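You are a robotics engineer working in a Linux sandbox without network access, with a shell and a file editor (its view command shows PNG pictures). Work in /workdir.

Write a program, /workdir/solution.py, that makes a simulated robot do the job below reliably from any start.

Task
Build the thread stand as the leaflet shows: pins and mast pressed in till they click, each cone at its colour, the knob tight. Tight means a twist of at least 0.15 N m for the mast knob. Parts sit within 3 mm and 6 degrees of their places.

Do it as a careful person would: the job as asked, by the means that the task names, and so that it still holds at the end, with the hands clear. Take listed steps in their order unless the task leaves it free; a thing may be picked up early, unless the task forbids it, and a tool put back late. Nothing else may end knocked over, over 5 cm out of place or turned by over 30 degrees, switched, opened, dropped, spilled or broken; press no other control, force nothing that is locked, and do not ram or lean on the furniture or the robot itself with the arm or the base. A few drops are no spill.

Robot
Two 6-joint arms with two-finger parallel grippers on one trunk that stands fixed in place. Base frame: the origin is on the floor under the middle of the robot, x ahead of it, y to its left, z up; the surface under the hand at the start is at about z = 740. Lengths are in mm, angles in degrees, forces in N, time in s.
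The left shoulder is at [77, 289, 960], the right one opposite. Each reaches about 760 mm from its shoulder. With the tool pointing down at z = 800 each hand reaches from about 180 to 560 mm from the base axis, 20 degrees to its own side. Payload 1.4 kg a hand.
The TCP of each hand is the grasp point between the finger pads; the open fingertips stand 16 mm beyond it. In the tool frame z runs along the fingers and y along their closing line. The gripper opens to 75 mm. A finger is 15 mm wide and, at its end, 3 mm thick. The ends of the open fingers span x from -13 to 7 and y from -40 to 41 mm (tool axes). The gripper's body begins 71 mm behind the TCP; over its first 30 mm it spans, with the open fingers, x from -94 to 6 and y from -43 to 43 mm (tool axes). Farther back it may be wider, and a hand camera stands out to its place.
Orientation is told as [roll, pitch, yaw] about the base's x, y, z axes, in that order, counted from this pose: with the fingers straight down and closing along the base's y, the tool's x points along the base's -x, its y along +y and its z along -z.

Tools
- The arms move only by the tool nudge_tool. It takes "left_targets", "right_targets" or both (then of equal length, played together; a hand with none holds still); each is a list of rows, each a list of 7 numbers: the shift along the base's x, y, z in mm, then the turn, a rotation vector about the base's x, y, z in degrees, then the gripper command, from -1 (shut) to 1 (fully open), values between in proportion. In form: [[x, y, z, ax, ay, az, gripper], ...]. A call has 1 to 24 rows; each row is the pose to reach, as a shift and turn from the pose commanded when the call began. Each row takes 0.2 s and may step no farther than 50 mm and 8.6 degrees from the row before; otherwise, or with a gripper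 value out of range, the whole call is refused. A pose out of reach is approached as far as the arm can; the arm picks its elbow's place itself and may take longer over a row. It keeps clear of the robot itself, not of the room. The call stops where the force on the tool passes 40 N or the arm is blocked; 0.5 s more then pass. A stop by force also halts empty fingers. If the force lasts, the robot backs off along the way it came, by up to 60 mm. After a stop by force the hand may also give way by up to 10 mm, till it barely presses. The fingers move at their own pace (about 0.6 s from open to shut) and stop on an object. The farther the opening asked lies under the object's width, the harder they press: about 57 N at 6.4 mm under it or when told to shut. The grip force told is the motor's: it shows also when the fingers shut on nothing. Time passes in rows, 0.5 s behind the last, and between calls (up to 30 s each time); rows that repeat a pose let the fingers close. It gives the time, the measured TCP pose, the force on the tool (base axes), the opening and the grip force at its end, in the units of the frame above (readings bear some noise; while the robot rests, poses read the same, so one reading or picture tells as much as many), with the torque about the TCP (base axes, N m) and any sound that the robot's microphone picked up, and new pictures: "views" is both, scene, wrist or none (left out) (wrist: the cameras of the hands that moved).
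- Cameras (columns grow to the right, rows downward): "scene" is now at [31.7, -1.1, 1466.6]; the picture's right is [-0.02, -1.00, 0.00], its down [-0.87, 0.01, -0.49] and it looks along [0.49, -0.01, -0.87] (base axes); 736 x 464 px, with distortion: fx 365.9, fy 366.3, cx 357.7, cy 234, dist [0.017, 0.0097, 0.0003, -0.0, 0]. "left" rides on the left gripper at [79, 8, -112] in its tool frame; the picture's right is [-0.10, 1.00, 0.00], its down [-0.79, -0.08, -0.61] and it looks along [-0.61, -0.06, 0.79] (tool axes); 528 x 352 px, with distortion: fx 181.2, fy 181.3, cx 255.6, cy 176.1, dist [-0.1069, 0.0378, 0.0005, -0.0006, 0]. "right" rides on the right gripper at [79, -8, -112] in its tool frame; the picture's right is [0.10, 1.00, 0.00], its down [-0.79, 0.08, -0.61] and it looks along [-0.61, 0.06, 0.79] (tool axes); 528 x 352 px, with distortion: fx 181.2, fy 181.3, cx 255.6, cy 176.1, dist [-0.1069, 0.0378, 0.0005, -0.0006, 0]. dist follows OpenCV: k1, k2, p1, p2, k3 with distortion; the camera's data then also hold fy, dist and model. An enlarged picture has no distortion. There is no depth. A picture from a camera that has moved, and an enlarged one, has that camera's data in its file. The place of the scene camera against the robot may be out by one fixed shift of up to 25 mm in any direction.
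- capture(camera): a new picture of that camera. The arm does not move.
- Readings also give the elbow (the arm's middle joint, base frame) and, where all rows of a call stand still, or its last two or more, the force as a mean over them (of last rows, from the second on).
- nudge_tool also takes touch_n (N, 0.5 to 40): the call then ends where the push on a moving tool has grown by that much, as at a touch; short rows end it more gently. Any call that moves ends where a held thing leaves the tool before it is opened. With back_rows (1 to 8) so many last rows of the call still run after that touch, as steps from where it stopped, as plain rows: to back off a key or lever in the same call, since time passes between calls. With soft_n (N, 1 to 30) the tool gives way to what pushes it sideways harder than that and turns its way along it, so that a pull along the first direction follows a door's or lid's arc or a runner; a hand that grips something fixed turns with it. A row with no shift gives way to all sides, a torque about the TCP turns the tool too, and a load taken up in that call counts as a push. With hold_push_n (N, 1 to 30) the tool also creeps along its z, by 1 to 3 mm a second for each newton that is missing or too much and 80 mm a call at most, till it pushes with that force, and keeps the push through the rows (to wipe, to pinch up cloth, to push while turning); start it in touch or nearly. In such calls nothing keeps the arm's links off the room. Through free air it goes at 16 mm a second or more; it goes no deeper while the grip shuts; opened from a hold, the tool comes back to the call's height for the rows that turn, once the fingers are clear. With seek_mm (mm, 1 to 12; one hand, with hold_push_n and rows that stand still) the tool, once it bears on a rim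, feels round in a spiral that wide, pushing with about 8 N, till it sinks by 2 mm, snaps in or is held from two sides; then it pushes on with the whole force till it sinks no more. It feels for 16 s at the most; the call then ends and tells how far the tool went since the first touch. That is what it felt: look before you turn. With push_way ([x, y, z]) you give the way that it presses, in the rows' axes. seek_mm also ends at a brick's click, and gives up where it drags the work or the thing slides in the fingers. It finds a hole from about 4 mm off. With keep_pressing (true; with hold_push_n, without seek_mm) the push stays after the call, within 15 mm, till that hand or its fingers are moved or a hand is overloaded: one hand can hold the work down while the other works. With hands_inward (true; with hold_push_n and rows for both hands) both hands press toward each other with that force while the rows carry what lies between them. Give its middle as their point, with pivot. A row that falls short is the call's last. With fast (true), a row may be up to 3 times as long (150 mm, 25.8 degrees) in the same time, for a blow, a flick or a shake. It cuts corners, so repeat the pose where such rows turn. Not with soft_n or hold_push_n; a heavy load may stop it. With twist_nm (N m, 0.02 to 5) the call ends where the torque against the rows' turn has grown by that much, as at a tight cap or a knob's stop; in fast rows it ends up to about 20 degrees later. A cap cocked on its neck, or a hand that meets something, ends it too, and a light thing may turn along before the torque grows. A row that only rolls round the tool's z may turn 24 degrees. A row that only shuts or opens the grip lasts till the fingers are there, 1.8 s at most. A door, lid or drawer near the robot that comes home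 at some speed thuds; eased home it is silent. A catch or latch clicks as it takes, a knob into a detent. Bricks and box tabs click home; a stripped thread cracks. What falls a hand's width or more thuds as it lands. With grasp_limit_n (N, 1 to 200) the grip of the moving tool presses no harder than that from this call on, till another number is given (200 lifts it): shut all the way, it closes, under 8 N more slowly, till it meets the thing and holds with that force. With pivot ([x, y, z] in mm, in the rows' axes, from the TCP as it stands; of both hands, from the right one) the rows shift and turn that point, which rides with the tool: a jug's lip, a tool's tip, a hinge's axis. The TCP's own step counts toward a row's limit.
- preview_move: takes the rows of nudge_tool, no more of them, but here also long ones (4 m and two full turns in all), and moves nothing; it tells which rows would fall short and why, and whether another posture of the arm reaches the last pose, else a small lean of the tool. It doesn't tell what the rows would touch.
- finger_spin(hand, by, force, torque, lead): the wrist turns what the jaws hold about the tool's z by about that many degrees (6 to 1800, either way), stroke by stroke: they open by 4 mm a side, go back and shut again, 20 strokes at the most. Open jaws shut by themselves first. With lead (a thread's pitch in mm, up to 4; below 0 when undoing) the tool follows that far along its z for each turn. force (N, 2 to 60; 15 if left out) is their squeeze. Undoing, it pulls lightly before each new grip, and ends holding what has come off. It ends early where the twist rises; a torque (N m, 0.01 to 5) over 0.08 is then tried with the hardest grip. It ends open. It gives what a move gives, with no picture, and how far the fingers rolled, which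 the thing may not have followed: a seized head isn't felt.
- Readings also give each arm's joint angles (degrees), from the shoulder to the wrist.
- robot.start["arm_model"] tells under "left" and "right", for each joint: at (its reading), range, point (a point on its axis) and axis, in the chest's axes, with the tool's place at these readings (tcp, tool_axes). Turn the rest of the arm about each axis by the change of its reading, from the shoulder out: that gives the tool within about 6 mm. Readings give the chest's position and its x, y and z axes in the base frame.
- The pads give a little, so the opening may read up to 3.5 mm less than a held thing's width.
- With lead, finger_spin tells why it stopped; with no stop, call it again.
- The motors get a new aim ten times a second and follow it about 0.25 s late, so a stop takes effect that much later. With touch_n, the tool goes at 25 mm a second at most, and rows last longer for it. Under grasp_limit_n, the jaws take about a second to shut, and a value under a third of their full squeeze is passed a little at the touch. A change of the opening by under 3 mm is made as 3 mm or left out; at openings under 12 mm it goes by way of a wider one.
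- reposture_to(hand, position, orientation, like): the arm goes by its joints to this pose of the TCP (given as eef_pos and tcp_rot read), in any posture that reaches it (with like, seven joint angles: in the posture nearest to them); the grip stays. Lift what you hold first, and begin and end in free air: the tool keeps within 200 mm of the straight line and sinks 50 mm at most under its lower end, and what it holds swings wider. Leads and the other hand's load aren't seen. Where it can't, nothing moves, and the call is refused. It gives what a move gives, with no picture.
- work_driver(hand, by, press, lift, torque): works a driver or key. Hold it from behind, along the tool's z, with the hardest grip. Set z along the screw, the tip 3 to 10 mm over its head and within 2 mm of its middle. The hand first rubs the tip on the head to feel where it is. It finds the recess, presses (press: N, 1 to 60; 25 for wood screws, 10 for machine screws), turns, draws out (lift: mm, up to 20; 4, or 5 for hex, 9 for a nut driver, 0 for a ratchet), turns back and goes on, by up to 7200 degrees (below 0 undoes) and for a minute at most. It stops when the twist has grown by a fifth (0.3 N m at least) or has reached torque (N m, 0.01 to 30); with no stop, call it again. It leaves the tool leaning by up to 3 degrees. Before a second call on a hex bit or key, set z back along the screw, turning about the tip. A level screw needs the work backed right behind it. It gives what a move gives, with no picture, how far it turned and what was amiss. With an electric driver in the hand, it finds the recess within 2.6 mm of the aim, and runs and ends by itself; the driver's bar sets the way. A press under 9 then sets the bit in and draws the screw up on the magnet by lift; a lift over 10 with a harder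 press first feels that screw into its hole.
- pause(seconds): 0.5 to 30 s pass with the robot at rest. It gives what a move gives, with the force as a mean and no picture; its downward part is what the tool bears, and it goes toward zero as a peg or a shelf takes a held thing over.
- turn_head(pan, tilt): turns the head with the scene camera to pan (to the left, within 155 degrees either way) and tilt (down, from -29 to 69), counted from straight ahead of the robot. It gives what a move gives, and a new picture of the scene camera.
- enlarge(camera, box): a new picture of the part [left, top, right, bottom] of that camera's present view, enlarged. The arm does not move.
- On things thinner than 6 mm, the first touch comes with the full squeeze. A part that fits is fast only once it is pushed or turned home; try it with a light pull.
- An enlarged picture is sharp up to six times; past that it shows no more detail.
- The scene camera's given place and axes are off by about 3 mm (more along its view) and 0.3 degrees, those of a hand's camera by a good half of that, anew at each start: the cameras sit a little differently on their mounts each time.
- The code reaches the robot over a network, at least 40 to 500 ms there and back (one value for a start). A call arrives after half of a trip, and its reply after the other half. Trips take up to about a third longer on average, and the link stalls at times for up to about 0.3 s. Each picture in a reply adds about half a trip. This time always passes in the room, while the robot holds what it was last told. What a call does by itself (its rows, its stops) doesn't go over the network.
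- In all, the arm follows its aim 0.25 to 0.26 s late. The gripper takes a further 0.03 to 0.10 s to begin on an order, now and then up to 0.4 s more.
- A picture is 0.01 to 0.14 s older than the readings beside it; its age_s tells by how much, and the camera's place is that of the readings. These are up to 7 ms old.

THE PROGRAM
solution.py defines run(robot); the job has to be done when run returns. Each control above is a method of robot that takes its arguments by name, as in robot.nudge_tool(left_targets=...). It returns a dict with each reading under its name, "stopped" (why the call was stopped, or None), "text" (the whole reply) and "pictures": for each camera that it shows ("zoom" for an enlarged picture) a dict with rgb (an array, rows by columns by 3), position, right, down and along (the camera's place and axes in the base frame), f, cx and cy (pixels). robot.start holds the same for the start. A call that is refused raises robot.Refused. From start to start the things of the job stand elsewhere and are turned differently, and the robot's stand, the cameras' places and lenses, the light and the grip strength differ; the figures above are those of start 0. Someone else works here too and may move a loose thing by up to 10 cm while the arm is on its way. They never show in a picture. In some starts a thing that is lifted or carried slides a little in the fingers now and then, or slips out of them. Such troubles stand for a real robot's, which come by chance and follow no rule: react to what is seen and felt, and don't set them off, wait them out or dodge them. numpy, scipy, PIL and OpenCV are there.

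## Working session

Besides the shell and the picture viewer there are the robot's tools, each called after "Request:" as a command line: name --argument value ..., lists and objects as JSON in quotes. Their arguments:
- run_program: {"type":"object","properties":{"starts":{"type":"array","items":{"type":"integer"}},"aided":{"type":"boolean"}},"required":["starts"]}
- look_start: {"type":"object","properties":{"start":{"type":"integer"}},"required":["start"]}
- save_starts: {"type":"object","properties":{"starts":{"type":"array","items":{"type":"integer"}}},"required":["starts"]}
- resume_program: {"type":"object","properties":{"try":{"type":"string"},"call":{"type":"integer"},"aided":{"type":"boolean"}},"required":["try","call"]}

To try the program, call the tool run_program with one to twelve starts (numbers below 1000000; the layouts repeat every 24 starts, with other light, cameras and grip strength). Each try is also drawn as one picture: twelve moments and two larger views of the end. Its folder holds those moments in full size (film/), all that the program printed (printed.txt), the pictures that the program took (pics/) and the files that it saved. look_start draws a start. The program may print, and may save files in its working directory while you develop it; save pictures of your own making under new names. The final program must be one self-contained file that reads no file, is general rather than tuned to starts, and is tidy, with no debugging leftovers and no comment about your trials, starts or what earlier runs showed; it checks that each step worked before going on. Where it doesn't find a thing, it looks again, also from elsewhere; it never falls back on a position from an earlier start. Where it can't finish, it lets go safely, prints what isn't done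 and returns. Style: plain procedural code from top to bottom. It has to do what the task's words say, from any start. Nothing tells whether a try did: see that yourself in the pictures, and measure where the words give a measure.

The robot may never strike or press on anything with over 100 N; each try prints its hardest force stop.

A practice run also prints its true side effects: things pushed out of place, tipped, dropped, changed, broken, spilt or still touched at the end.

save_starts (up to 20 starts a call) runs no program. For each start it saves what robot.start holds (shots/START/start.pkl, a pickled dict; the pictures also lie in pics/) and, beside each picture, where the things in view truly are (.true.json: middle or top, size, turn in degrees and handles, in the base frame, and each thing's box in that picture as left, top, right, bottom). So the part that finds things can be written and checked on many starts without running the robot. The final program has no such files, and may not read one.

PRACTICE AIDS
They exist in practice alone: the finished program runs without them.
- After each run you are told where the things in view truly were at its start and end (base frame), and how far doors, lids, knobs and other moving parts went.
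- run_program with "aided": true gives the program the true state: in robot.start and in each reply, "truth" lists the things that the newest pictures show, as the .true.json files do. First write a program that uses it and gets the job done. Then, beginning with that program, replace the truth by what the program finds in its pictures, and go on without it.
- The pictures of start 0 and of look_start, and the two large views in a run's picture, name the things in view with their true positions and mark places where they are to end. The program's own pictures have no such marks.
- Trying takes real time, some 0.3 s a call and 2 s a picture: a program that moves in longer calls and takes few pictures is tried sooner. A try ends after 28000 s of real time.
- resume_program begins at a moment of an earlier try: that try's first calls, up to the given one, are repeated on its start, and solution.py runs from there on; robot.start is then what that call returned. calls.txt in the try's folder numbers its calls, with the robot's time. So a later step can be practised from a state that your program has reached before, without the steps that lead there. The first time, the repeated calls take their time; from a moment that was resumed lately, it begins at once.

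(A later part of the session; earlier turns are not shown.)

```bash
cd /workdir/dev; cat src/70_plan.py
```

```text
# ---------------------------------------------------------------- planning

# Points of the pads (x and z in the tool's axes), from their middle to the corners of their tip.
PADS = ((-2.5, 2), (-2.5, 7), (-2.5, 11), (1.5, 12.7), (-6, 12.7))

# Where a thing may be taken: how far along its y, how high, from which side, and what that costs.
HOLDS = {
    'pin': ((0, 60, 0, 0), (0, 48, 0, .5), (0, 70, 0, .5)),
    'disc': ((0, 2.4, 0, 0), (0, 3.6, 0, 1), (0, 4.8, 0, 3)),
    'holder': ((0, 14, 0, 0), (0, 21, 0, 1)),
    'cone': ((0, 50, 0, 0), (0, 38, 0, 1), (0, 64, 0, .5), (0, 22, 0, 3)),
    'mast': tuple((0, z, yaw, cost) for z, cost in ((110, 0), (80, .5), (138, .5)) for yaw in (0, 90)),
    'bar': tuple((y, 4, 90, abs(y) / 40) for y in (-120, -90, -60, -30, 0)),
    'knob': ((0, 11.5, 0, 0),),
}
PAD_COSTS = {'disc': (0, 0, 0, 1.5, 1.5), 'holder': (0, 0, .7, 3, 3), 'bar': (0, 0, 1, 4, 4), 'knob': (0, 0, .5, 2, 2)}
LOW_THINGS = ('mat', 'cleats', 'base', 'pedestal', 'disc')
SPARE = 7.
CORNERWISE = 24.
HOP = 6.
PIN_TOP = DECK - SOCKET + 82


@functools.cache
def grasps(kind):
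    """All ways to hold a thing: the tool's poses in the thing's axes, the widths and the costs.

    The hand's camera should see the knob from the side.  A holder that lies may also be taken by its ends.
    """
    poses, widths, costs = [], [], []
    form, low, high, a, b = next(piece for piece in SHAPES[kind] if piece[2] > HOLDS[kind][0][1])
    tilts = np.arange(-60, 61, 5.) if kind in ('disc', 'bar') else np.arange(-60, 160, 7.5)
    skews = (0, -CORNERWISE, CORNERWISE) if kind == 'bar' else (0,)
    for (y, z, yaw, cost), tilt, skew in itertools.product(HOLDS[kind], tilts, skews):
        for (x, depth), extra in zip(PADS, PAD_COSTS.get(kind, (0, .7, 2, 5, 5))):
            axes = turn([0, skew, 0]) @ leaning(yaw, tilt)
            poses.append(([0, y, z] - axes @ [x, 0, depth], axes))
            widths.append(2 * (np.interp(z - 8, (low, high), (a, b)) if form == 'round' else a if yaw else b))
            costs.append(cost + extra + 8 * bool(skew) + 6 * (kind == 'knob' and tilt < 0))
    for side, (x, depth) in itertools.product((-90, 90), PADS[:3]) if kind == 'holder' else ():
        axes = turn([side, 0, 0])
        poses.append((height_of(kind) / 2 * UP - axes @ [x, 0, depth], axes))
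        widths.append(height_of(kind))
        costs.append(2 + depth / 10)
    return stacked(poses), np.array(widths), np.array(costs)


def twins(kind, pose):
    """The poses that look like a pose."""
    turns = np.array([about_z(yaw) for yaw in range(0, 360, 15 if is_round(kind) else 180)])
    return compose(pose, (np.zeros((len(turns), 3)), turns))


def way_out(thing, pose):
    """How far a thing has to be lifted from a pose till it is free."""
    holes = np.array([on_base(0, y)[0] for y in PIN_HOLES])
    if thing['kind'] in STEEL and pose[1][2, 2] > .9:
        top = DECK if ground(pose[0]) == DECK else MAT + height_of('rack' if thing['kind'] == 'pin' else 'block')
        return top - pose[0][2]
    if np.linalg.norm((holes - pose[0])[:, :2], axis=1).min() < 8:
        return PIN_TOP - pose[0][2]
    return max(0., on_base(0, 0, height_of('mast') - SOCKET)[0][2] - pose[0][2]) if pose[0][2] > PIN_TOP else 0.


def grasp_costs(hand, thing, pose, last=False, choices=None):
    """What each grasp costs with the thing at a pose, and the tool's pose for it.

    At their last place, discs and holders may slide down the last bit of their pin by themselves,
    while pins and the mast need the hand's camera to look down at their foot, past the cones.
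    """
    poses, widths = choices or grasps(thing['kind'])[:2]
    drop = last * {'disc': 8., 'holder': 4.}.get(thing['kind'], 0.)
    places, axes = twins(thing['kind'], pose)
    tools = compose((places[:, None], axes[:, None]), poses)
    costs = np.full(tools[0].shape[:2], np.inf)
    margin = reach_margin(hand, tools)
    able = (margin > 0) & (tools[1][..., 2, 2] < -.2) & (np.abs(tools[1][..., 2, 1]) < .55)
    able &= compose(tools, ((-2, 0, 15), EYE3))[0][..., 2] + drop > ground(pose[0], 20) - 12 * (ground(pose[0]) < DECK)
    chosen = tools[0][able], tools[1][able]
    if able.any():
        margin = np.minimum(margin[able], reach_margin(hand, raised(chosen, way_out(thing, pose) + 15)))
        points, radii = arm_points(hand, chosen, np.broadcast_to(widths + 2 * SPARE, able.shape)[able])
        points[..., 2] += drop
        others = standing_things([thing])
        wary = radii + np.minimum(np.linalg.norm(points[0] - points[0, 0], axis=1) / 15, 6) * (radii > 0)
        floor = np.minimum((points[..., 2] - wary).min(1) - TABLE, 10)
        floor = np.minimum(floor, gaps(points, wary, [t for t in others if t['kind'] in LOW_THINGS], 10.))
        able[able] = keep = (floor > -.3) & (margin > 0)
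        points, floor, margin = points[keep], floor[keep], margin[keep]
    if able.any():
        tall, chosen = [t for t in others if t['kind'] not in LOW_THINGS], (tools[0][able], tools[1][able])
        gap = gaps(points, radii, tall, 25.)
        own = gaps(points, radii, [dict(thing, pose=raised(pose, drop))], 4.)
        angles, steep = joints_for(hand, chosen)[0], np.degrees(np.arccos(-chosen[1][:, 2, 2]))
        cost = 5 * np.exp(-margin / 10) + 3 * np.exp(-floor / 1.5) + 12 * np.exp(-gap / 4) + 2 * np.exp(-gap / 12)
        cost += ((angles[:, 4] - 90) / 50) ** 2 + (angles[:, 5] / 100) ** 2 + ((steep - 25) / 35) ** 2
        cost += (np.maximum(angles[:, 0], 0) / 62) ** 4
        if last and thing['kind'] in STEEL:
            eyes, looks = compose(chosen, S[hand]['mount'])
            sights = np.linspace(pose[0] + 25 * UP, eyes + 25 * UP, 30, axis=1)
            cost += 6 * np.exp(-np.maximum(gaps(sights, np.zeros(30), tall, 25.), 0) / 6) * (thing['kind'] == 'mast')
            cost += (np.maximum(looks[:, 2, 2], 0) / .13) ** 2
        costs[able] = np.where((gap > 0) & (own > 2), cost, np.inf)
    best, each = costs.argmin(0), np.arange(len(widths))
    return costs[best, each], (tools[0][best, each], tools[1][best, each])


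def free_places(thing, lying):
    """Places where a thing can be put down, to be taken anew or by the other hand."""
    kind, others = thing['kind'], standing_things([thing])
    if kind in STEEL and not lying:
        holes = [on_base(0, y, 4 - SOCKET) for y in PIN_HOLES * (kind == 'pin')]
        return [hole for hole in holes if not any(length(hole[0] - t['pose'][0]) < 15 for t in others)]
    spots = np.array([on_base(x, y, MAT - DECK)[0] for x in range(-220, 1, 12) for y in range(-216, 217, 12)])
    far = np.max([np.linalg.norm((spots - shoulder(hand))[:, :2], axis=1) for hand in HANDS], 0)
    places = []
    for yaw in range(0, 360, 30) if lying else (0,):
        axes = S['base'][1] @ about_z(yaw) @ turn(RESTS[kind][lying])
        hulls = hull_of(dict(kind=kind, pose=resting_pose(kind, axes, np.zeros(3)))) + spots[:, None]
        room = gaps(hulls, np.zeros(hulls.shape[1]), [t for t in others if t['kind'] != 'mat'], 45.)
        worth = np.where((room > 12) & on_mat(hulls, 25 if lying else 8).all(1), room - far / 10, -np.inf)
        for _ in range(2 if lying else 4):
            if np.isfinite(worth.max()):
                best = spots[worth.argmax()]
                places.append(resting_pose(kind, axes, best))
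                worth[np.linalg.norm(spots - best, axis=1) < 90] = -np.inf
    return places


def plan(thing, goal, limit=np.inf):
    """The first move of the cheapest way to bring a thing to its goal, if that costs less than the limit.

    Grasps like those that have failed with the thing cost more, so that the next try differs.
    """
    kind = thing['kind']
    (spots, turns), widths, extras = grasps(kind)
    extras = np.array([extras, extras], float)
    for side, k in thing['failures']:
        apart = np.linalg.norm(spots - spots[k], axis=1) / 20 + np.linalg.norm(turns - turns[k], axis=(1, 2)) / .4
        extras[side] += 4 * np.exp(-apart)
    places = [thing['pose'], goal]
    tables = [[grasp_costs(hand, thing, thing['pose']) for hand in HANDS],
              [grasp_costs(hand, thing, goal, True) for hand in HANDS]]
    best = None
    for stage in range(2 + (kind not in ('disc', 'bar'))):
        least = sum(min(costs.min() for costs, _ in table) for table in tables[:2])
        if least + (HOP, 2 * HOP + 3, 2 * HOP + 6)[stage] >= limit:
            break
        for place in free_places(thing, stage == 2) if stage else ():
            places.append(place)
            tables.append([grasp_costs(hand, thing, place) for hand in HANDS])
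        costs = np.array([[costs for costs, _ in table] for table in tables]) + extras / 2
        moves = costs[:, None] + costs + HOP
        rest = np.where(np.arange(len(places)) == 1, 0, np.inf)
        for _ in range(3):
            rest = np.minimum(rest, (moves.min((2, 3)) + rest).min(1))
        totals = moves[0] + rest[:, None, None]
        to, side, k = np.unravel_index(totals.argmin(), totals.shape)
        if totals.min() < limit:
            limit = totals.min()
            take, give = ((tables[at][side][1][0][k], tables[at][side][1][1][k]) for at in (0, to))
            best = dict(cost=limit, thing=thing, hand=HANDS[side], choice=(side, k), width=widths[k], take=take,
                        give=give, origin=thing['pose'], place=places[to], last=to == 1)
    return best
```

```bash
cd /workdir/dev; cat src/80_handling.py
```

```text
# ---------------------------------------------------------------- taking and putting

SQUEEZE = {'pin': 200, 'mast': 200, 'bar': 30, 'disc': 8, 'holder': 15, 'cone': 15, 'knob': 20}
AIM = {'pin': .9, 'disc': .9, 'mast': .7, 'bar': .8, 'knob': .6}
STIFFNESS = np.array([300., 430., 260., 20., 20., 20.])  # of the joints, in N m a radian

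# Where a part is offered to its hole or pin, try after try: so far away from the shoulder, and to the left.
OFFERS = ((0, 0), (0, 0), (1.5, 0), (-1.5, 0), (0, 1.3), (0, -1.3), (2.8, 0), (-2.8, 0))


def within_reach(hand, pose, pull=0.):
    """The pose drawn toward the shoulder by pull; to be in reach it is drawn further or tilted outward."""
    inward = unit((shoulder(hand) - pose[0]) * [1, 1, 0])
    pulls, tilts = (grid.ravel() for grid in np.meshgrid(np.arange(0, 200, 2.), np.arange(21)))
    turns = np.array([turn(2 * k * np.cross(UP, inward)) for k in range(21)])
    poses = pose[0] + (pull + pulls[:, None]) * inward, turns[tilts] @ pose[1]
    best = np.argmin(pulls + 4 * tilts - 100 * np.minimum(reach_margin(hand, poses), 0))
    return poses[0][best], poses[1][best]


def is_near(a, b, shift, angle):
    step = difference(a, b)
    return length(step[:3]) < shift and length(step[3:]) < angle


def route(hand, corners):
    """Poses from corner to corner, along straight lines of the joints."""
    path = corners[:1]
    for start, end in zip(corners, corners[1:]):
        a, b, step = joints_for(hand, start)[0], joints_for(hand, end)[0], difference(end, start)
        count = 1 + int(max(length(step[:3]) / 32, length(step[3:]) / 6, np.abs(b - a).max() / 9))
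        path += [true_of(hand, forward(hand, a + (b - a) * (k + 1) / count)) for k in range(count)]
    return path


def travel(hand, goal):
    """Goes to a pose in free air by the lowest way that keeps the arm and its load clear of things."""
    start, best = tool(hand), (-np.inf, None)
    ways = ((885, 0), (930, 0), (930, 60), (970, 0), (970, 70), (1020, 0), (1020, 90), (1070, 40), (1070, 140), (1120, 80))
    for level, pull in ((0, 0),) * is_near(start, goal, 20, 12) + ways:
        vias = [within_reach(hand, raised(end, level - end[0][2]), pull) for end in (start, goal) if level > end[0][2]]
        path = route(hand, [start, *vias, goal])
        poses = stacked(path)
        points, radii = bulk(hand, poses)
        gap = np.minimum(gaps(points, radii, standing_things(), 30.), (points[..., 2] - radii).min(1) - TABLE)
        needed = [gap[k] - 2 + .2 * np.linalg.norm(poses[0] - poses[0][k], axis=1) for k in (0, -1)]
        slack = (gap - np.minimum(np.minimum(*needed), 25)).min()
        if slack > best[0] + 1:
            best = (slack, path[1:])
        if slack >= 0:
            break
    note('travel', hand, level, pull, best[0], len(best[1]))  #DEV
    stopped = move(hand, *best[1], rest=2)
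    if stopped:
        raise Trouble(f'the {hand} hand was stopped on its way: {stopped}')
    anchor(hand)


def park(hand):
    """Takes a hand to its side, out of the head camera's sight and of the other hand's way."""
    pose = np.array([215., -515. * side_of(hand), 1005.]), leaning(-50 * side_of(hand), 0)
    if length(tool(hand)[0] - pose[0]) > 40:
        travel(hand, pose)


def calibrate(hand):
    """Looks at the base in three postures, to learn the errors of an arm's readings."""
    fingers = []
    for x, y, z, yaw, tilt in ((-170, -50, 200, 0, 15), (-130, 10, 140, -25, 30), (-120, -110, 130, 25, 35)):
        place = on_base(x, y * side_of(hand), z)[0]
        travel(hand, within_reach(hand, (place, leaning(heading(place - shoulder(hand)) + yaw * side_of(hand), tilt))))
        find_mount(hand, fingers)
        view = locate(hand)
        if hand not in S['grey'] and view['located']:
            balance(view)
    if hand not in S['grey']:
        raise Trouble(f'the {hand} camera does not find the base')
    park(hand)


def lower(hand, goal, point=(0, 0, 0), touch=9.):
    """Takes a point of the tool gently down as for a pose; returns how much is left, and whether it touched."""
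    goal = shifted(tool(hand), miss_of(hand, goal, point))
    for _ in range(4):
        before = tool(hand)[0][2]
        stopped = move(hand, goal, shift=5., touch_n=touch)
        left = -miss_of(hand, goal, point)[2]
        if not stopped or left < 1.5 or before - tool(hand)[0][2] < 1.5 or S[hand]['lost']:
            break
    return left, bool(stopped)


def lift(hand, height, pace=16.):
    """Takes the tool straight up, as far as its reach allows; returns why it stopped."""
    return move(hand, *[within_reach(hand, raised(tool(hand), share * height)) for share in (.3, .6, 1)], shift=pace, rest=0)


def holds_something(hand):
    thing = S[hand]['holds']
    return thing is not None and not S[hand]['lost'] and thing['width'] - 6 < opening(hand) < thing['width'] + 5


def check_hold(hand):
    if not holds_something(hand):
        raise Trouble(f'the {S[hand]["holds"]["kind"]} is not between the fingers')


def depth_play(view, point, spread):
    """The play of a camera that is unsure only of how far away a point is."""
    ray = unit(point - view['pose'][0])
    return .01 * EYE3 + spread ** 2 * np.outer(ray, ray)


def ways_to_slip(thing, place, axes):
    """How a thing may have moved in the fingers of a tool: groups of poses, each with shifts to try, the likelier first.

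    From the hand a slide of a pin or the mast looks like a swivel; but these swivel far only when they are bumped.
    """
    pose, pads, still = thing['pose'], place + 7 * axes[:, 2], np.zeros((1, 3))

    def swivelled(count, pace):
        return [compose((pads, turn(k * pace * axes[:, 1])), shifted(pose, -pads)) for k in range(-count, count + 1)]

    if thing['kind'] not in STEEL:
        slides = np.array([(x, 0, z) for x in range(-14, 15, 2) for z in range(-14, 15, 2)]) @ axes.T
        return [(swivelled(8, min(7.5, 160 / size_of(thing['kind']))), slides)]
    pace = 80 / length(pose[0] - pads)
    groups = [[shifted(pose, slide * pose[1][:, 2]) for slide in np.arange(-33, 20, 1.5)], swivelled(32, pace)]
    return [(starts, still) for starts in (swivelled(2, pace), *groups[::-1 if thing['bumped'] else 1])]


def measure_held(hand, loaded=False):
    """Finds how a thing lies in the fingers, where it may have slid and swivelled; returns whether it was seen.

    The hand's camera cannot well tell how far away it is, so the head's camera looks too.
    """
    thing = S[hand]['holds']
    located = locate(hand, loaded)['located']
    frame = tool(hand)
    thing['pose'] = pose = held_pose(hand)
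    hull = np.vstack([hull_of(thing), point_of(thing, -25 * (thing['kind'] in STEEL))])
    hull = hull[np.linalg.norm(hull - pose[0], axis=1) < 95]
    views = [close_up(hand, hull, 16)]
    plays = [depth_play(views[0], pose[0], 2.)]
    if located and not loaded:
        views.append(head_view(hull, 30))
        plays.append(.4 * EYE3)
    note('before', 'held', thing, views)  #DEV
    fits = []
    for starts, slides in ways_to_slip(thing, *frame):
        share = refit(thing, views, plays, starts, slides, (2, 1, 2, .7, 3, .7), frame)
        fits.append((share, thing['pose']))
        thing['pose'] = pose
        if share > .75:
            break
    share, thing['pose'] = max(fits, key=lambda fit: fit[0])
    note('after', 'held', thing, views, share, hand)  #DEV
    note('say', 'groups', [round(fit[0], 2) for fit in fits]) if len(fits) > 1 else None  #DEV
    thing['in_hand'] = compose(inverse(frame), thing['pose'])
    return share >= FAIR


def gauge(hand):
    """The true pose of a held thing that may bear on something, which bends the arm more than its readings tell."""
    arm, thing = S[hand], S[hand]['holds']
    unloaded = arm['errors'], arm['doubt'], thing['in_hand']
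    if thing['kind'] in STEEL:
        locate(hand, True)
    else:
        measure_held(hand, True)
    pose = held_pose(hand)
    note('look', hand, thing)  #DEV
    arm['errors'], arm['doubt'], thing['in_hand'] = unloaded
    return pose


def fingertips(pose, width=0.):
    """The height of the fingers' lowest point at a pose."""
    return (np.vstack(finger_points(width)) @ pose[1][2]).min() + pose[0][2]


def height_over(thing, pose):
    """How far the tool has to rise from a grasp till its fingers are well above the thing."""
    return max(hull_of(thing)[:, 2].max() - fingertips(pose) + 10, 28.)


def sight(hand, thing):
    """Makes a thing's pose exact in a close-up of a hand's camera; one that lies may lean on something."""
    depth = 3. if locate(hand)['located'] else 1.
    view = close_up(hand, hull_of(thing), 18)
    middle, across = middle_of(thing), unit(np.cross(UP, thing['pose'][1][:, 2]))
    lying = abs(thing['pose'][1][2, 2]) < .9
    turns = [turn(pitch * across + yaw * UP) for pitch in (-20, -10, 0, 10, 20) for yaw in (-8, 0, 8)] if lying else [EYE3]
    starts = [compose((middle, turned), shifted(thing['pose'], -middle)) for turned in turns]
    slides = np.array(list(itertools.product(np.arange(-9, 9.1, 1.5), repeat=2))) @ view['pose'][1][:, :2].T
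    lean = 4. if lying else 1.5
    note('before', 'take', thing, [view])  #DEV
    share = refit(thing, [view], [depth_play(view, middle, depth)], starts, slides, (2.5, 2.5, 1.5, lean, lean, 3))
    note('after', 'take', thing, [view], share, hand)  #DEV
    if share < FAIR:
        thing['missed_at'] = middle
        raise Trouble(f'the {thing["kind"]} is not where it was')


def take(step):
    """Takes a thing as planned and lifts it free."""
    hand, thing = step['hand'], step['thing']
    kind, planned = thing['kind'], compose(inverse(step['take']), thing['pose'])
    rise = height_over(thing, step['take'])
    S[hand].update(grip=grip_for(step['width'] + 2 * SPARE), lost=False)
    travel(hand, within_reach(hand, raised(step['take'], rise)))
    sight(hand, thing)
    grasp = compose(thing['pose'], inverse(planned))
    settle(hand, within_reach(hand, raised(grasp, rise - 5)), 2.)
    left, touched = lower(hand, grasp)
    if left > 5:
        raise Trouble(f'the fingers met something above the {kind}')
    settle(hand, raised(grasp, left + 1.5) if touched else grasp, 1.2)
    set_opening(hand, 0, grasp_limit_n=SQUEEZE[kind])
    slip = difference(compose(inverse(tool(hand)), thing['pose']), planned) * [1, 0, 1, 0, 1, 0]
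    thing.update(in_hand=displaced(planned, slip), width=step['width'], home=False, handled=True, bumped=False)
    step['origin'], S[hand]['holds'] = thing['pose'], thing
    note('state', hand, 'shut', grasp)  #DEV
    check_hold(hand)
    stopped = move(hand, raised(tool(hand), way_out(thing, thing['pose']) + 4), shift=8., rest=0)
    if stopped or lift(hand, 22):
        raise Trouble(f'the {kind} did not come up with the fingers')


def release(hand):
    """Opens the fingers and takes them up."""
    thing = S[hand]['holds']
    set_opening(hand, min(opening(hand), thing['width'] + 5) + 2 * SPARE - 1, grasp_limit_n=200)
    S[hand]['holds'] = None
    lift(hand, height_over(thing, tool(hand)) + (0 if thing['kind'] in STEEL else way_out(thing, thing['pose']) / 2))


def press(hand, seat):
    """Pushes a held pin or mast down from its seat's pose, harder and harder, till it clicks.

    The soft joints give way to the push, so each is commanded further by as much as it will give.
    """
    angles = joints_for(hand, seat)[0]
    give = np.degrees(np.degrees(-joint_slopes(hand, angles, S[hand]['holds']['in_hand'][0])[2]) / 1000 / STIFFNESS)
    for force in range(2, 60, 6):
        stopped = 'snap' in S['heard'] or drive(hand, [angles + force * give], rest=2)['stopped']
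        note('press', hand, force, seat, give)  #DEV
        if stopped or tool(hand)[0][2] < seat[0][2] - 11:
            break
    drive(hand, [angles + 3 * give], rest=2)
    note('press', hand, 'eased', seat, give)  #DEV
    return 'snap' in S['heard']


def dip(hand, mouth):
    """Lines the held thing up over its hole or pin and dips it in; returns whether it went in.

    The shoulder dips it in alone, as the other joints would stick and jerk.
    """
    thing = S[hand]['holds']
    kind, foot = thing['kind'], thing['in_hand'][0]
    way = joint_slopes(hand, read_angles(hand), foot)[:, 1]
    along = way / way[2]
    settle(hand, shifted(mouth, 3.5 * along), AIM.get(kind, 1.3), foot, along)
    command, depth = joints(hand, S[hand]['command'])[0], 4.5 - miss_of(hand, mouth, foot)[2]
    ahead = command[1] - read_angles(hand)[1]
    steps = np.linspace(.4, 1, 3) * (JOINT_PLAY[1] - ahead - depth / way[2])
    drive(hand, [command + [0, step, 0, 0, 0, 0] for step in steps])
    note('say', 'dipped', miss_of(hand, mouth, foot), S['reading'][hand + '_force'])  #DEV
    if kind != 'knob':
        move(hand, shifted(tool(hand), miss_of(hand, raised(mouth, -8), foot)), shift=2.)
    check_hold(hand)
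    place, axes = gauge(hand)
    miss = compose(mouth, thing['in_hand'])[0] - place
    note('say', 'dip', miss, 'read', miss_of(hand, mouth, foot), 'tilt', np.degrees(np.arccos(min(axes[2, 2], 1))), S['reading'][hand + '_force'])  #DEV
    if kind == 'knob':
        return miss[2] > 1.5 and length(miss[:2]) < 2.2 and axes[2, 2] > .985
    level = axes[2, 2] > (.9 if kind == 'disc' and length(miss[:2]) < 4 else .985)
    if kind in STEEL and level and miss[2] < -1.5 and S['reading'][hand + '_force'][2] > 8:
        # Its foot already stands beside the hole, so it lies farther along the camera's line of sight.
        ray = foot - S[hand]['mount'][0]
        thing['in_hand'] = shifted(thing['in_hand'], ray * miss[2] / (tool(hand)[1] @ ray)[2])
        note('say', 'foot is lower', miss[2])  #DEV
    return (miss[2] > 4 and level) or 'snap' in S['heard']


def set_down(hand, goal, entry, last):
    """Lowers the held thing, over its pin or into its hole if it has one; returns whether it got there."""
    thing = S[hand]['holds']
    kind, foot, seat = thing['kind'], thing['in_hand'][0], compose(goal, thing['in_hand'])[0][2]
    S['heard'] = ''
    if not entry or kind == 'cone':
        settle(hand, raised(goal, entry + 5), 1.5, foot)
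    elif not dip(hand, raised(goal, entry)):
        return False
    if kind in STEEL and entry:
        if entry > SOCKET + 1:
            lower(hand, raised(goal, 2), foot, 6.)
        return not last or press(hand, goal)
    if kind == 'knob' and last:
        return True
    if kind == 'bar' and last:
        lower(hand, raised(goal, -1), foot, 6.)
        above = gauge(hand)[0][2] - seat
        note('say', 'bar above its seat', above)  #DEV
        return above < 2.3
    threaded = entry and kind in ('disc', 'holder')
    left, _ = lower(hand, raised(goal, max(0., seat + 1.5 - fingertips(goal, opening(hand))) if threaded else 0.), foot)
    note('state', hand, 'lowered', goal)  #DEV
    return left < (entry - 15 if threaded else 8)


def aim(step):
    """The tool's pose that has the held thing at its place, however it lies in the fingers by now."""
    hand, thing, (place, axes) = step['hand'], step['thing'], step['place']
    now = step['give'][1] @ thing['in_hand'][1]
    if is_round(thing['kind']):
        axes = swing(now[:, 2], axes[:, 2]) @ now
    else:
        axes = max(twins(thing['kind'], (place, axes))[1], key=lambda twin: (twin * now).sum())
    pose = compose((place, axes), inverse(thing['in_hand']))
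    if not is_near(pose, step['give'], 8, 10):
        hold = stacked([inverse(thing['in_hand'])]), np.array([thing['width']])
        costs, tools = grasp_costs(hand, thing, step['place'], step['last'], hold)
        note('say', 'replan', difference(pose, step['give']), costs)  #DEV
        if not np.isfinite(costs[0]):
            raise Trouble(f'the {thing["kind"]} lies badly in the fingers')
        pose = step['give'] = tools[0][0], tools[1][0]
    return pose


def hover(step, height):
    """Brings the held thing over its place and measures it there; returns whether it was seen."""
    hand = step['hand']
    for _ in range(3):
        goal = aim(step)
        travel(hand, within_reach(hand, raised(goal, height)))
        check_hold(hand)
        seen = measure_held(hand)
        if is_near(aim(step), goal, 12, 12):
            return seen
    raise Trouble(f'the {step["thing"]["kind"]} does not stay put in the fingers')


def put(step):
    """Brings the held thing to its place and lets it go."""
    hand, thing = step['hand'], step['thing']
    entry, unseen = way_out(thing, step['place']), 0
    for ahead, aside in OFFERS if entry else OFFERS[:2]:
        unseen += not hover(step, entry + 20)
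        if unseen > 1:
            break
        goal = shifted(aim(step), about_z(heading(step['place'][0] - shoulder(hand))) @ [ahead, aside, 0])
        note('say', 'offer', ahead, aside)  #DEV
        if move(hand, raised(goal, entry + 7), shift=8., rest=2):
            raise Trouble(f'the {thing["kind"]} met something or slipped')
        locate(hand)
        if set_down(hand, goal, entry, step['last']):
            check_hold(hand)
            thing.update(pose=step['place'], home='snap' in S['heard'] or (step['last'] and thing['kind'] != 'knob'))
            release(hand)
            return
        check_hold(hand)
        thing['bumped'] = True
        lift(hand, goal[0][2] + entry + 20 - tool(hand)[0][2], 8.)
    raise Trouble(f'the {thing["kind"]} does not go into its place')


def let_go(hand):
    """Opens the fingers where they are and takes them up."""
    width = opening(hand) if S[hand]['holds'] is None else S[hand]['holds']['width']
    S[hand]['holds'] = None
    set_opening(hand, max(width, opening(hand)) + 2 * SPARE, grasp_limit_n=200)
    lift(hand, 60)


def lay_down(hand):
    """Lowers the held thing to a free spot of the mat, just as it lies in the fingers."""
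    thing = S[hand]['holds']
    spots = [place for place, _ in free_places(dict(thing, kind='disc'), False)]
    spot = min(spots, key=lambda place: length(place - shoulder(hand)), default=tool(hand)[0])
    axes = leaning(heading(spot - shoulder(hand)), 20)
    hull = hull_of(dict(thing, pose=held_pose(hand, (np.zeros(3), axes))))
    low = min(hull[:, 2].min(), fingertips((np.zeros(3), axes)))
    goal = np.r_[(spot - hull.mean(0))[:2], ground(spot) + 1 - low], axes
    travel(hand, within_reach(hand, raised(goal, 40)))
    lower(hand, within_reach(hand, goal))
    thing['pose'] = held_pose(hand)


def recover(step):
    """After something went wrong, puts down what the hand still holds and leaves the hand in free air."""
    hand, thing = step['hand'], step['thing']
    thing.update(failures=thing['failures'] + [step['choice']], last_seen=tool(hand)[0])
    places = [step['origin']]
    if holds_something(hand) and thing['kind'] != 'bar':
        places += [place for lying in range(1 + (thing['kind'] != 'disc')) for place in free_places(thing, lying)]
    tries = 0
    for place in places:
        way = dict(step, give=step['take'], place=place, last=False)
        with contextlib.suppress(Trouble, S['robot'].Refused):
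            if holds_something(hand) and tries < 3:
                aim(way)
                tries += 1
                note('say', 'putting back', place[0] - S['base'][0])  #DEV
                put(way)
                return
    with contextlib.suppress(Trouble, S['robot'].Refused):
        if holds_something(hand):
            note('say', 'laying down')  #DEV
            lay_down(hand)
    let_go(hand)
```

```bash
cd /workdir/dev; cat src/85_survey.py src/88_knob.py src/90_job.py
```

```text
# ---------------------------------------------------------------- keeping track of the parts

SURE = .68


def find(view, thing, first=False):
    """Searches a view for a thing; steel parts are likelier to stand than to lie."""
    kind = thing['kind']
    lift = PEDESTAL if kind in ('disc', 'bar') and not thing['handled'] else 0.
    score = search(view, thing, (STANDING,), lift) if kind in STEEL else 0.
    if score < SURE and not (first and kind in STEEL):
        standing = thing['pose']
        lying = search(view, thing, RESTS[kind][kind in STEEL:], lift)
        thing['pose'], score = (thing['pose'], lying) if lying >= score else (standing, score)
    note('found', thing, view, score)  #DEV
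    return score


def inspect(thing):
    """Checks a thing's pose in a close-up of the head camera, and makes it exact.

    A part that was felt to go home counts as there unless it shows elsewhere.
    """
    view = close_up('scene', hull_of(thing), 40)
    steady = thing['kind'] in STEEL and is_upright(thing)
    before = thing['pose']  #DEV
    score, share = score_fit(view, thing, np.ones(6) if steady else resting_spread(thing, 2.), 3.5)
    note('say', 'inspect', tint_of(thing), score, share, difference(thing['pose'], before), thing['home'])  #DEV
    note('view', 'inspect', view, [thing])  #DEV
    if thing['home']:
        score = max(score, share + .15, .6)
    if score < SURE:
        pose, again = thing['pose'], find(view, thing)
        if again < score + .1:
            thing['pose'] = pose
        else:
            score, thing['home'] = again, thing['home'] and length(thing['pose'][0] - pose[0]) < 6
    thing.update(exact=True, score=score, seen=None)
    if score < .5:
        thing['pose'] = None


def survey(kind):
    """Brings the poses of all loose things up to date, and those of one kind of part exactly."""
    for hand in HANDS:
        park(hand)
    view = close_up('scene', [on_base(x, y, -20)[0] for x in (-300, 230) for y in (-480, 480)], 0)
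    balance(view)
    loose = [thing for thing in S['fixed'] + S['parts'] if thing['kind'] in RESTS and not thing['done']]
    for thing in loose:
        if thing['kind'] == kind and thing['pose'] is not None and not thing['exact']:
            inspect(thing)
        if thing['pose'] is not None and thing['seen'] and (evidence(view, thing) or 0) < .7 * thing['seen'] - .05:
            note('say', 'lost', tint_of(thing), thing['seen'], evidence(view, thing))  #DEV
            thing['pose'] = None
    for thing in loose:
        if thing['pose'] is None:
            score = find(enlarged('scene') if thing['kind'] == 'leaflet' else view, thing, thing['kind'] != kind)
            thing.update(score=score, exact=False)
            if thing['kind'] == kind and thing['pose'] is not None:
                inspect(thing)
    for thing in loose:
        thing['seen'] = thing['pose'] and evidence(view, thing)
    note('view', 'survey', view, loose)  #DEV


def lookout(hand, spot):
    """A pose from which a hand's camera sees a spot well clear of the fingers."""
    eye, axes = S[hand]['mount']
    ray = unit(axes @ [0, -.5, 1])
    poses = []
    for tilt, height in itertools.product(range(-15, 41, 5), (990, 1030, 1070)):
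        turned = leaning(heading(spot - shoulder(hand)), tilt)
        sight = turned @ ray
        poses.append((spot + sight * (height - spot[2]) / sight[2] - turned @ eye, turned))
    return within_reach(hand, max(poses, key=lambda pose: min(reach_margin(hand, pose), 25) + 30 * -(pose[1] @ ray)[2]))


def hunt(thing):
    """Looks for a thing with the hand cameras, first where something like it was seen or where it left the hand."""
    spots = [on_base(x, y, MAT - DECK)[0] for y in (-130, -390, 130, 390) for x in (110, -50, -200)]
    if thing['last_seen'] is not None:
        spots.sort(key=lambda spot: length(spot - thing['last_seen']))
    if thing['pose'] is not None:
        spots.insert(0, middle_of(thing))
    for spot in spots:
        hand = min(HANDS, key=lambda side: length(spot - shoulder(side)))
        park(other(hand))
        travel(hand, lookout(hand, spot))
        locate(hand)
        if find(close_up(hand, spot, 110), thing) > .52:
            view = close_up(hand, hull_of(thing), 40)
            found = find(view, thing) > .6
            note('view', 'hunt', view, [thing])  #DEV
            if found:
                thing.update(score=1., exact=True, seen=None)
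                return
    thing['pose'] = None


# ---------------------------------------------------------------- the guide bar and the knob

KNOB_SEAT, KNOB_THREAD, KNOB_WIDTH = 156.3, 5.5, 25.
KNOB_CLEAR = 45.  # the opening at which the fingers pass round the knob
TIGHT = .3  # N m, twice what is asked


def part(kind):
    return next(thing for thing in S['parts'] if thing['kind'] == kind)


def bar_seat():
    return on_base(0, 0, KNOB_SEAT - height_of('bar'))


def bar_turn():
    """How far the head camera sees the guide bar turned from its place, as the play on the mast allows."""
    bar, (place, axes) = part('bar'), bar_seat()
    view = close_up('scene', hull_of(bar), 30)
    starts = [(place, about_z(yaw) @ axes) for yaw in range(-12, 13, 2)]
    share = refit(bar, [view], (), starts, np.zeros((1, 3)), (1, 1, .2, .3, .3, 1.5))
    yaw = wrapped(heading(bar['pose'][1][:, 0]) - heading(axes[:, 0]), 180)
    note('say', 'bar turn', yaw, share, bar['pose'][0] - place)  #DEV
    note('view', 'bar', view, [bar])  #DEV
    if share < FAIR:
        raise Trouble('the guide bar is not in its place')
    return yaw


def straighten_bar(limit):
    """If the guide bar is turned by more than a limit, pushes its nearer end in line."""
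    yaw = bar_turn()
    if abs(yaw) < limit:
        return
    spot, ahead = on_base(-9, 110 * np.sign(yaw), KNOB_SEAT - 5)[0], S['base'][1][:, 0]
    ways = []
    for hand, swerve, tilt in itertools.product(HANDS, range(-40, 41, 10), (30, 40, 50)):
        axes = leaning(heading(ahead) + swerve, tilt)
        poses = [(spot - axes @ [-9, 0, 16] - back * ahead + up * UP, axes) for back, up in ((30, 35), (30, 0), (0, 0))]
        ways.append((min(reach_margin(hand, stacked(poses)).min(), 25) - abs(swerve) / 4 - tilt / 5, hand, poses))
    _, hand, (above, behind, pushed) = max(ways, key=lambda way: way[0])
    S[hand]['grip'] = grip_for(2)
    travel(hand, above)
    locate(hand)
    settle(hand, behind, 1.5)
    locate(hand)
    move(hand, pushed, shift=3., rest=2)
    note('state', hand, 'pushed the bar', pushed)  #DEV
    move(hand, behind, above, shift=10.)
    park(hand)
    bar_turn()  #DEV


def longest_stroke():
    """The hand that can best turn the seated knob, and the tool's poses along a clockwise stroke.

    A tilted hand has the lowest corner of its pads at the foot of the knob's rim, so that they bear on all of it.
    """
    turns = np.array([about_z(yaw) for yaw in range(360, -360, -6)])
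    seats = (np.tile(on_base(0, 0, KNOB_SEAT)[0], (len(turns), 1)), turns)
    best = (-np.inf, None, None)
    for hand, tilt in itertools.product(HANDS, range(0, 46, 5)):
        axes = leaning(0, tilt)
        poses = compose(seats, ([-7 * np.cos(np.radians(2 * tilt)), 0, 6.5] - axes @ [5, 0, 16], axes))
        free = np.minimum(reach_margin(hand, poses), reach_margin(hand, raised(poses, 30))) > 10
        if free.any():
            points, radii = arm_points(hand, (poses[0][free], poses[1][free]), np.full(free.sum(), KNOB_CLEAR))
            free[free] = gaps(points, radii, S['fixed'], 20.) > 15
        first, last = max(np.flatnonzero(np.diff(np.r_[0, free, 0])).reshape(-1, 2), key=np.ptp, default=(0, 0))
        spare = max(0, last - first - 26) // 2
        first, last = first + spare, last - spare
        if 6 * (last - first) - tilt > best[0] and last - first > 4:
            best = (6 * (last - first) - tilt, hand, [(poses[0][k], poses[1][k]) for k in range(first, last)])
    if best[1] is None:
        raise Trouble('no hand can turn the knob')
    return best[1:]


def nearest_of(hand, stroke):
    return int(np.argmin([length(difference(tool(hand), pose)[3:]) for pose in stroke]))


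def go_over_knob(hand, stroke, height):
    """Brings the open hand over the knob, and learns its errors at both ends of a stroke."""
    S[hand]['grip'] = grip_for(KNOB_CLEAR)
    for end in (stroke[-1], stroke[0]):
        travel(hand, raised(end, height + 28))
        locate(hand)


def leave_knob(hand):
    set_opening(hand, KNOB_CLEAR, grasp_limit_n=200)
    lift(hand, 30, 10.)
    park(hand)


def grip_knob(hand, stroke, force):
    """Goes back over the knob to the start of a stroke and shuts the fingers; returns whether they hold the knob."""
    for _ in range(2):
        set_opening(hand, KNOB_CLEAR)
        move(hand, *[raised(pose, 18) for pose in stroke[nearest_of(hand, stroke)::-1]], shift=12., rest=2)
        locate(hand)
        settle(hand, raised(stroke[0], 15), 2.)
        left, touched = lower(hand, stroke[0])
        if left < 5:
            settle(hand, raised(stroke[0], left + 1.5) if touched else stroke[0], 1.2)
            set_opening(hand, 0, grasp_limit_n=force)
            note('state', hand, 'shut', stroke[0])  #DEV
            if abs(opening(hand) - KNOB_WIDTH) < 4:
                return True
    return False


def twist(hand):
    return S['reading'][hand + '_ft_torque'][2]


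def tighten(hand, stroke, friction):
    """Grips the knob anew and turns it on in small steps; returns whether it came tight within that stroke."""
    for pose in rows_to(stroke[0], stroke[-1], angle=3.1) if grip_knob(hand, stroke, 45) else ():
        drive(hand, [joints_for(hand, pose)[0]])
        note('state', hand, f'tighten {friction}', pose)  #DEV
        if twist(hand) - friction > TIGHT or abs(opening(hand) - KNOB_WIDTH) > 4:
            return abs(opening(hand) - KNOB_WIDTH) <= 4
    return False


def screw(height):
    """Screws the knob down from a height, stroke by stroke; returns whether it came tight in two grips running.

    The poses of a stroke lie 6 degrees apart, and the thread's pitch is 1 mm.
    """
    hand, seated = longest_stroke()
    go_over_knob(hand, seated, height)
    frictions, tight = [], False
    for _ in range(int(60 * (height + 2) / (len(seated) - 1)) + 4):
        stroke = [raised(pose, max(height, 0) - k / 40) for k, pose in enumerate(seated)]
        if not grip_knob(hand, stroke, 30):
            break
        stopped = move(hand, *stroke[1:], twist_nm=.2)
        height -= nearest_of(hand, stroke) / 60
        note('state', hand, f'stroke {height:.1f}', stroke[nearest_of(hand, stroke)])  #DEV
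        friction = max(np.median(frictions or [.1]), 0)
        if stopped or height < -1.2 or (height < 1 and twist(hand) - friction > .15):
            tight = tighten(hand, stroke[:6], friction) and tighten(hand, stroke[:5], friction)
        elif height > 1:
            frictions.append(twist(hand))
        if tight:
            break
    leave_knob(hand)
    return tight


def slacken():
    """Undoes the seated knob by part of a turn, which frees the guide bar."""
    hand, seated = longest_stroke()
    stroke = seated[:13][::-1]
    go_over_knob(hand, stroke, 0.)
    if grip_knob(hand, stroke, 60):
        move(hand, *stroke[1:])
        note('state', hand, 'slackened', stroke[-1])  #DEV
    leave_knob(hand)


def knob_height():
    """How far above its seat the head camera sees the knob; None if it is not on the mast."""
    knob, view = part('knob'), close_up('scene', on_base(0, 0, KNOB_SEAT + 12)[0], 50)
    best = (.5, None)
    for height in (0, 2, 4, 6):
        knob['pose'] = on_base(0, 0, KNOB_SEAT + height)
        score, _ = score_fit(view, knob, (.3, 1, 2, .3, .3, .1), 2.5)
        if score > best[0]:
            best = (score, knob['pose'][0][2] - DECK - KNOB_SEAT)
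    note('say', 'knob height', *best)  #DEV
    knob['pose'] = None if best[1] is None else on_base(0, 0, KNOB_SEAT + best[1])
    return best[1]


# ---------------------------------------------------------------- the job

def is_known(thing):
    return thing['pose'] is not None and (thing['score'] > SURE or thing['home'])


def is_astray(thing):
    """Whether a thing is not seen since it left the hand, or is seen just where the hand's camera has missed it."""
    if not is_known(thing):
        return thing['handled']
    return thing['missed_at'] is not None and length(middle_of(thing) - thing['missed_at']) < 12


def is_at(thing, goal):
    """Whether a thing is at a goal: pins and mast count only once they have clicked."""
    if not is_known(thing) or not is_upright(thing) or (thing['kind'] in STEEL and not thing['home']):
        return False
    miss = thing['pose'][0] - goal[0]
    return length(miss[:2]) < (3.5 if thing['kind'] in ('bar', 'knob') else 8) and abs(miss[2]) < 7


def choose(parts, goals):
    """The cheapest next move; strays on the base go first, and goals that are listed first are preferred."""
    strays = [thing for thing in parts if ground(middle_of(thing)) == DECK]
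    best, limit = None, np.inf
    for group in (strays, parts):
        for rank, (colour, goal) in enumerate(goals):
            for thing in sorted(group, key=lambda thing: not is_upright(thing)):
                if thing.get('colour') == colour and (colour or rank == 0 or best is None):
                    step = plan(thing, goal, limit - 1.5 * rank)
                    if step is not None:
                        best, limit = step, step['cost'] + 1.5 * rank
        if best is not None:
            break
    return best


def assemble(kind, goals):
    """Brings parts of a kind to their goals, each of which is a colour (or None) and a pose."""
    for _ in range(5 * len(goals) + 8):
        survey(kind)
        parts = [thing for thing in S['parts'] if thing['kind'] == kind]
        for thing, (colour, goal) in itertools.product(parts, goals):
            if not thing['done'] and thing.get('colour') == colour and is_at(thing, goal):
                note('say', 'DONE', tint_of(thing), thing['pose'][0] - goal[0])  #DEV
                thing.update(done=True, pose=goal)
                goals = [entry for entry in goals if entry[1] is not goal]
        if not goals:
            return
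        parts = [thing for thing in parts if not thing['done']]
        astray = [thing for thing in parts if is_astray(thing) and not thing['hunts']]
        step = None if astray else choose([thing for thing in parts if is_known(thing)], goals)
        if step is None:
            thing = min(astray or parts, key=lambda thing: (is_known(thing), thing['hunts']))
            thing['hunts'] += 1
            if thing['hunts'] > 2:
                raise Trouble(f'a {kind} is out of reach' if is_known(thing) else f'a {kind} is not to be found')
            note('say', 'HUNT', tint_of(thing))  #DEV
            hunt(thing)
            continue
        note('plan', step)  #DEV
        try:
            take(step)
            put(step)
        except (Trouble, S['robot'].Refused) as trouble:
            note('say', 'TROUBLE', trouble)  #DEV
            recover(step)
        step['thing'].update(exact=False, seen=None, hunts=0)
    raise Trouble(f'a {kind} is not in its place')


def begin(robot):
    S.clear()
    S.update(robot=robot, reading=robot.start, fixed=[], parts=[], grey={}, heard='')
    S['robot'] = Spy(robot)  #DEV
    start_arms()
    S['fixed'].append(dict(kind='plate', pose=((shoulder('left') + shoulder('right')) / 2 - [58, 0, 217], EYE3)))
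    S['fixed'] += [dict(kind='shoulder', pose=(shoulder(hand) - 67 * UP, EYE3)) for hand in HANDS]
    for hand in HANDS:
        place, axes = tool(hand)
        move(hand, (np.r_[place[0] - 20, place[1], 1005], axes))
        park(hand)
    find_base()
    S['fixed'] += [dict(kind=kind) for kind in FIXTURES]
    S['parts'] = [dict(kind='cone', colour=colour) for colour in COLOURS]
    S['parts'] += [dict(kind=kind) for kind in ['knob', 'bar'] + ['disc'] * 4 + ['mast'] + ['pin'] * 4 + ['holder'] * 4]
    for thing in S['fixed'][-3:] + S['parts']:
        thing.update(pose=None, exact=False, seen=None, score=0., last_seen=None, missed_at=None,
                     handled=False, home=False, done=False, failures=[], hunts=0)
    survey(None)
    S['fixed'] += [dict(kind='pedestal', pose=raised(thing['pose'], -PEDESTAL))
                   for thing in S['parts'] if thing['kind'] == 'disc' and thing['pose'] is not None]
    for hand in HANDS:
        calibrate(hand)


def fasten_knob():
    """Sets the knob on the mast and screws it tight over a guide bar that is in line."""
    height = None
    for _ in range(5):
        if height is None:
            part('knob')['done'] = False
            assemble('knob', [(None, on_base(0, 0, KNOB_SEAT + KNOB_THREAD))])
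            height = KNOB_THREAD
        straighten_bar(2.5)
        tight = screw(height)
        height = knob_height()
        if height is not None and height < 2:
            if abs(bar_turn()) > 4.5:
                slacken()
            elif tight:
                return
    raise Trouble('the knob does not come tight over a straight guide bar')


def check_cones():
    """Looks once more at the cones, which cover the other parts."""
    for thing in S['parts']:
        if thing['kind'] == 'cone':
            goal = thing['pose']
            inspect(thing)
            if not is_at(thing, goal):
                raise Trouble(f'the {thing["colour"]} cone is no longer in its place')


def run(robot):
    left = ['pins', 'felt discs', 'holders', 'cones', 'mast', 'guide bar', 'knob', 'last check']
    try:
        begin(robot)
        holes = [on_base(0, y) for y in PIN_HOLES]
        felt = height_of('disc')
        for kind, goals in (('pin', [(None, raised(hole, -SOCKET)) for hole in holes]),
                            ('disc', [(None, hole) for hole in holes[::-1]]),
                            ('holder', [(None, raised(hole, felt)) for hole in holes]),
                            ('cone', [(colour, raised(hole, felt)) for colour, hole in zip(S['labels'], holes)][::-1]),
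                            ('mast', [(None, on_base(0, 0, -SOCKET))]),
                            ('bar', [(None, bar_seat())])):
            assemble(kind, goals)
            left.pop(0)
        fasten_knob()
        left.pop(0)
        check_cones()
        print('The thread stand is built.')
    except (Trouble, robot.Refused) as trouble:
        for hand in HANDS:
            if S[hand]['holds'] is not None:
                let_go(hand)
        print(f'Stopped: {trouble}. Not done: {", ".join(left)}.')
        note('say', 'STOPPED', trouble, left)  #DEV
```

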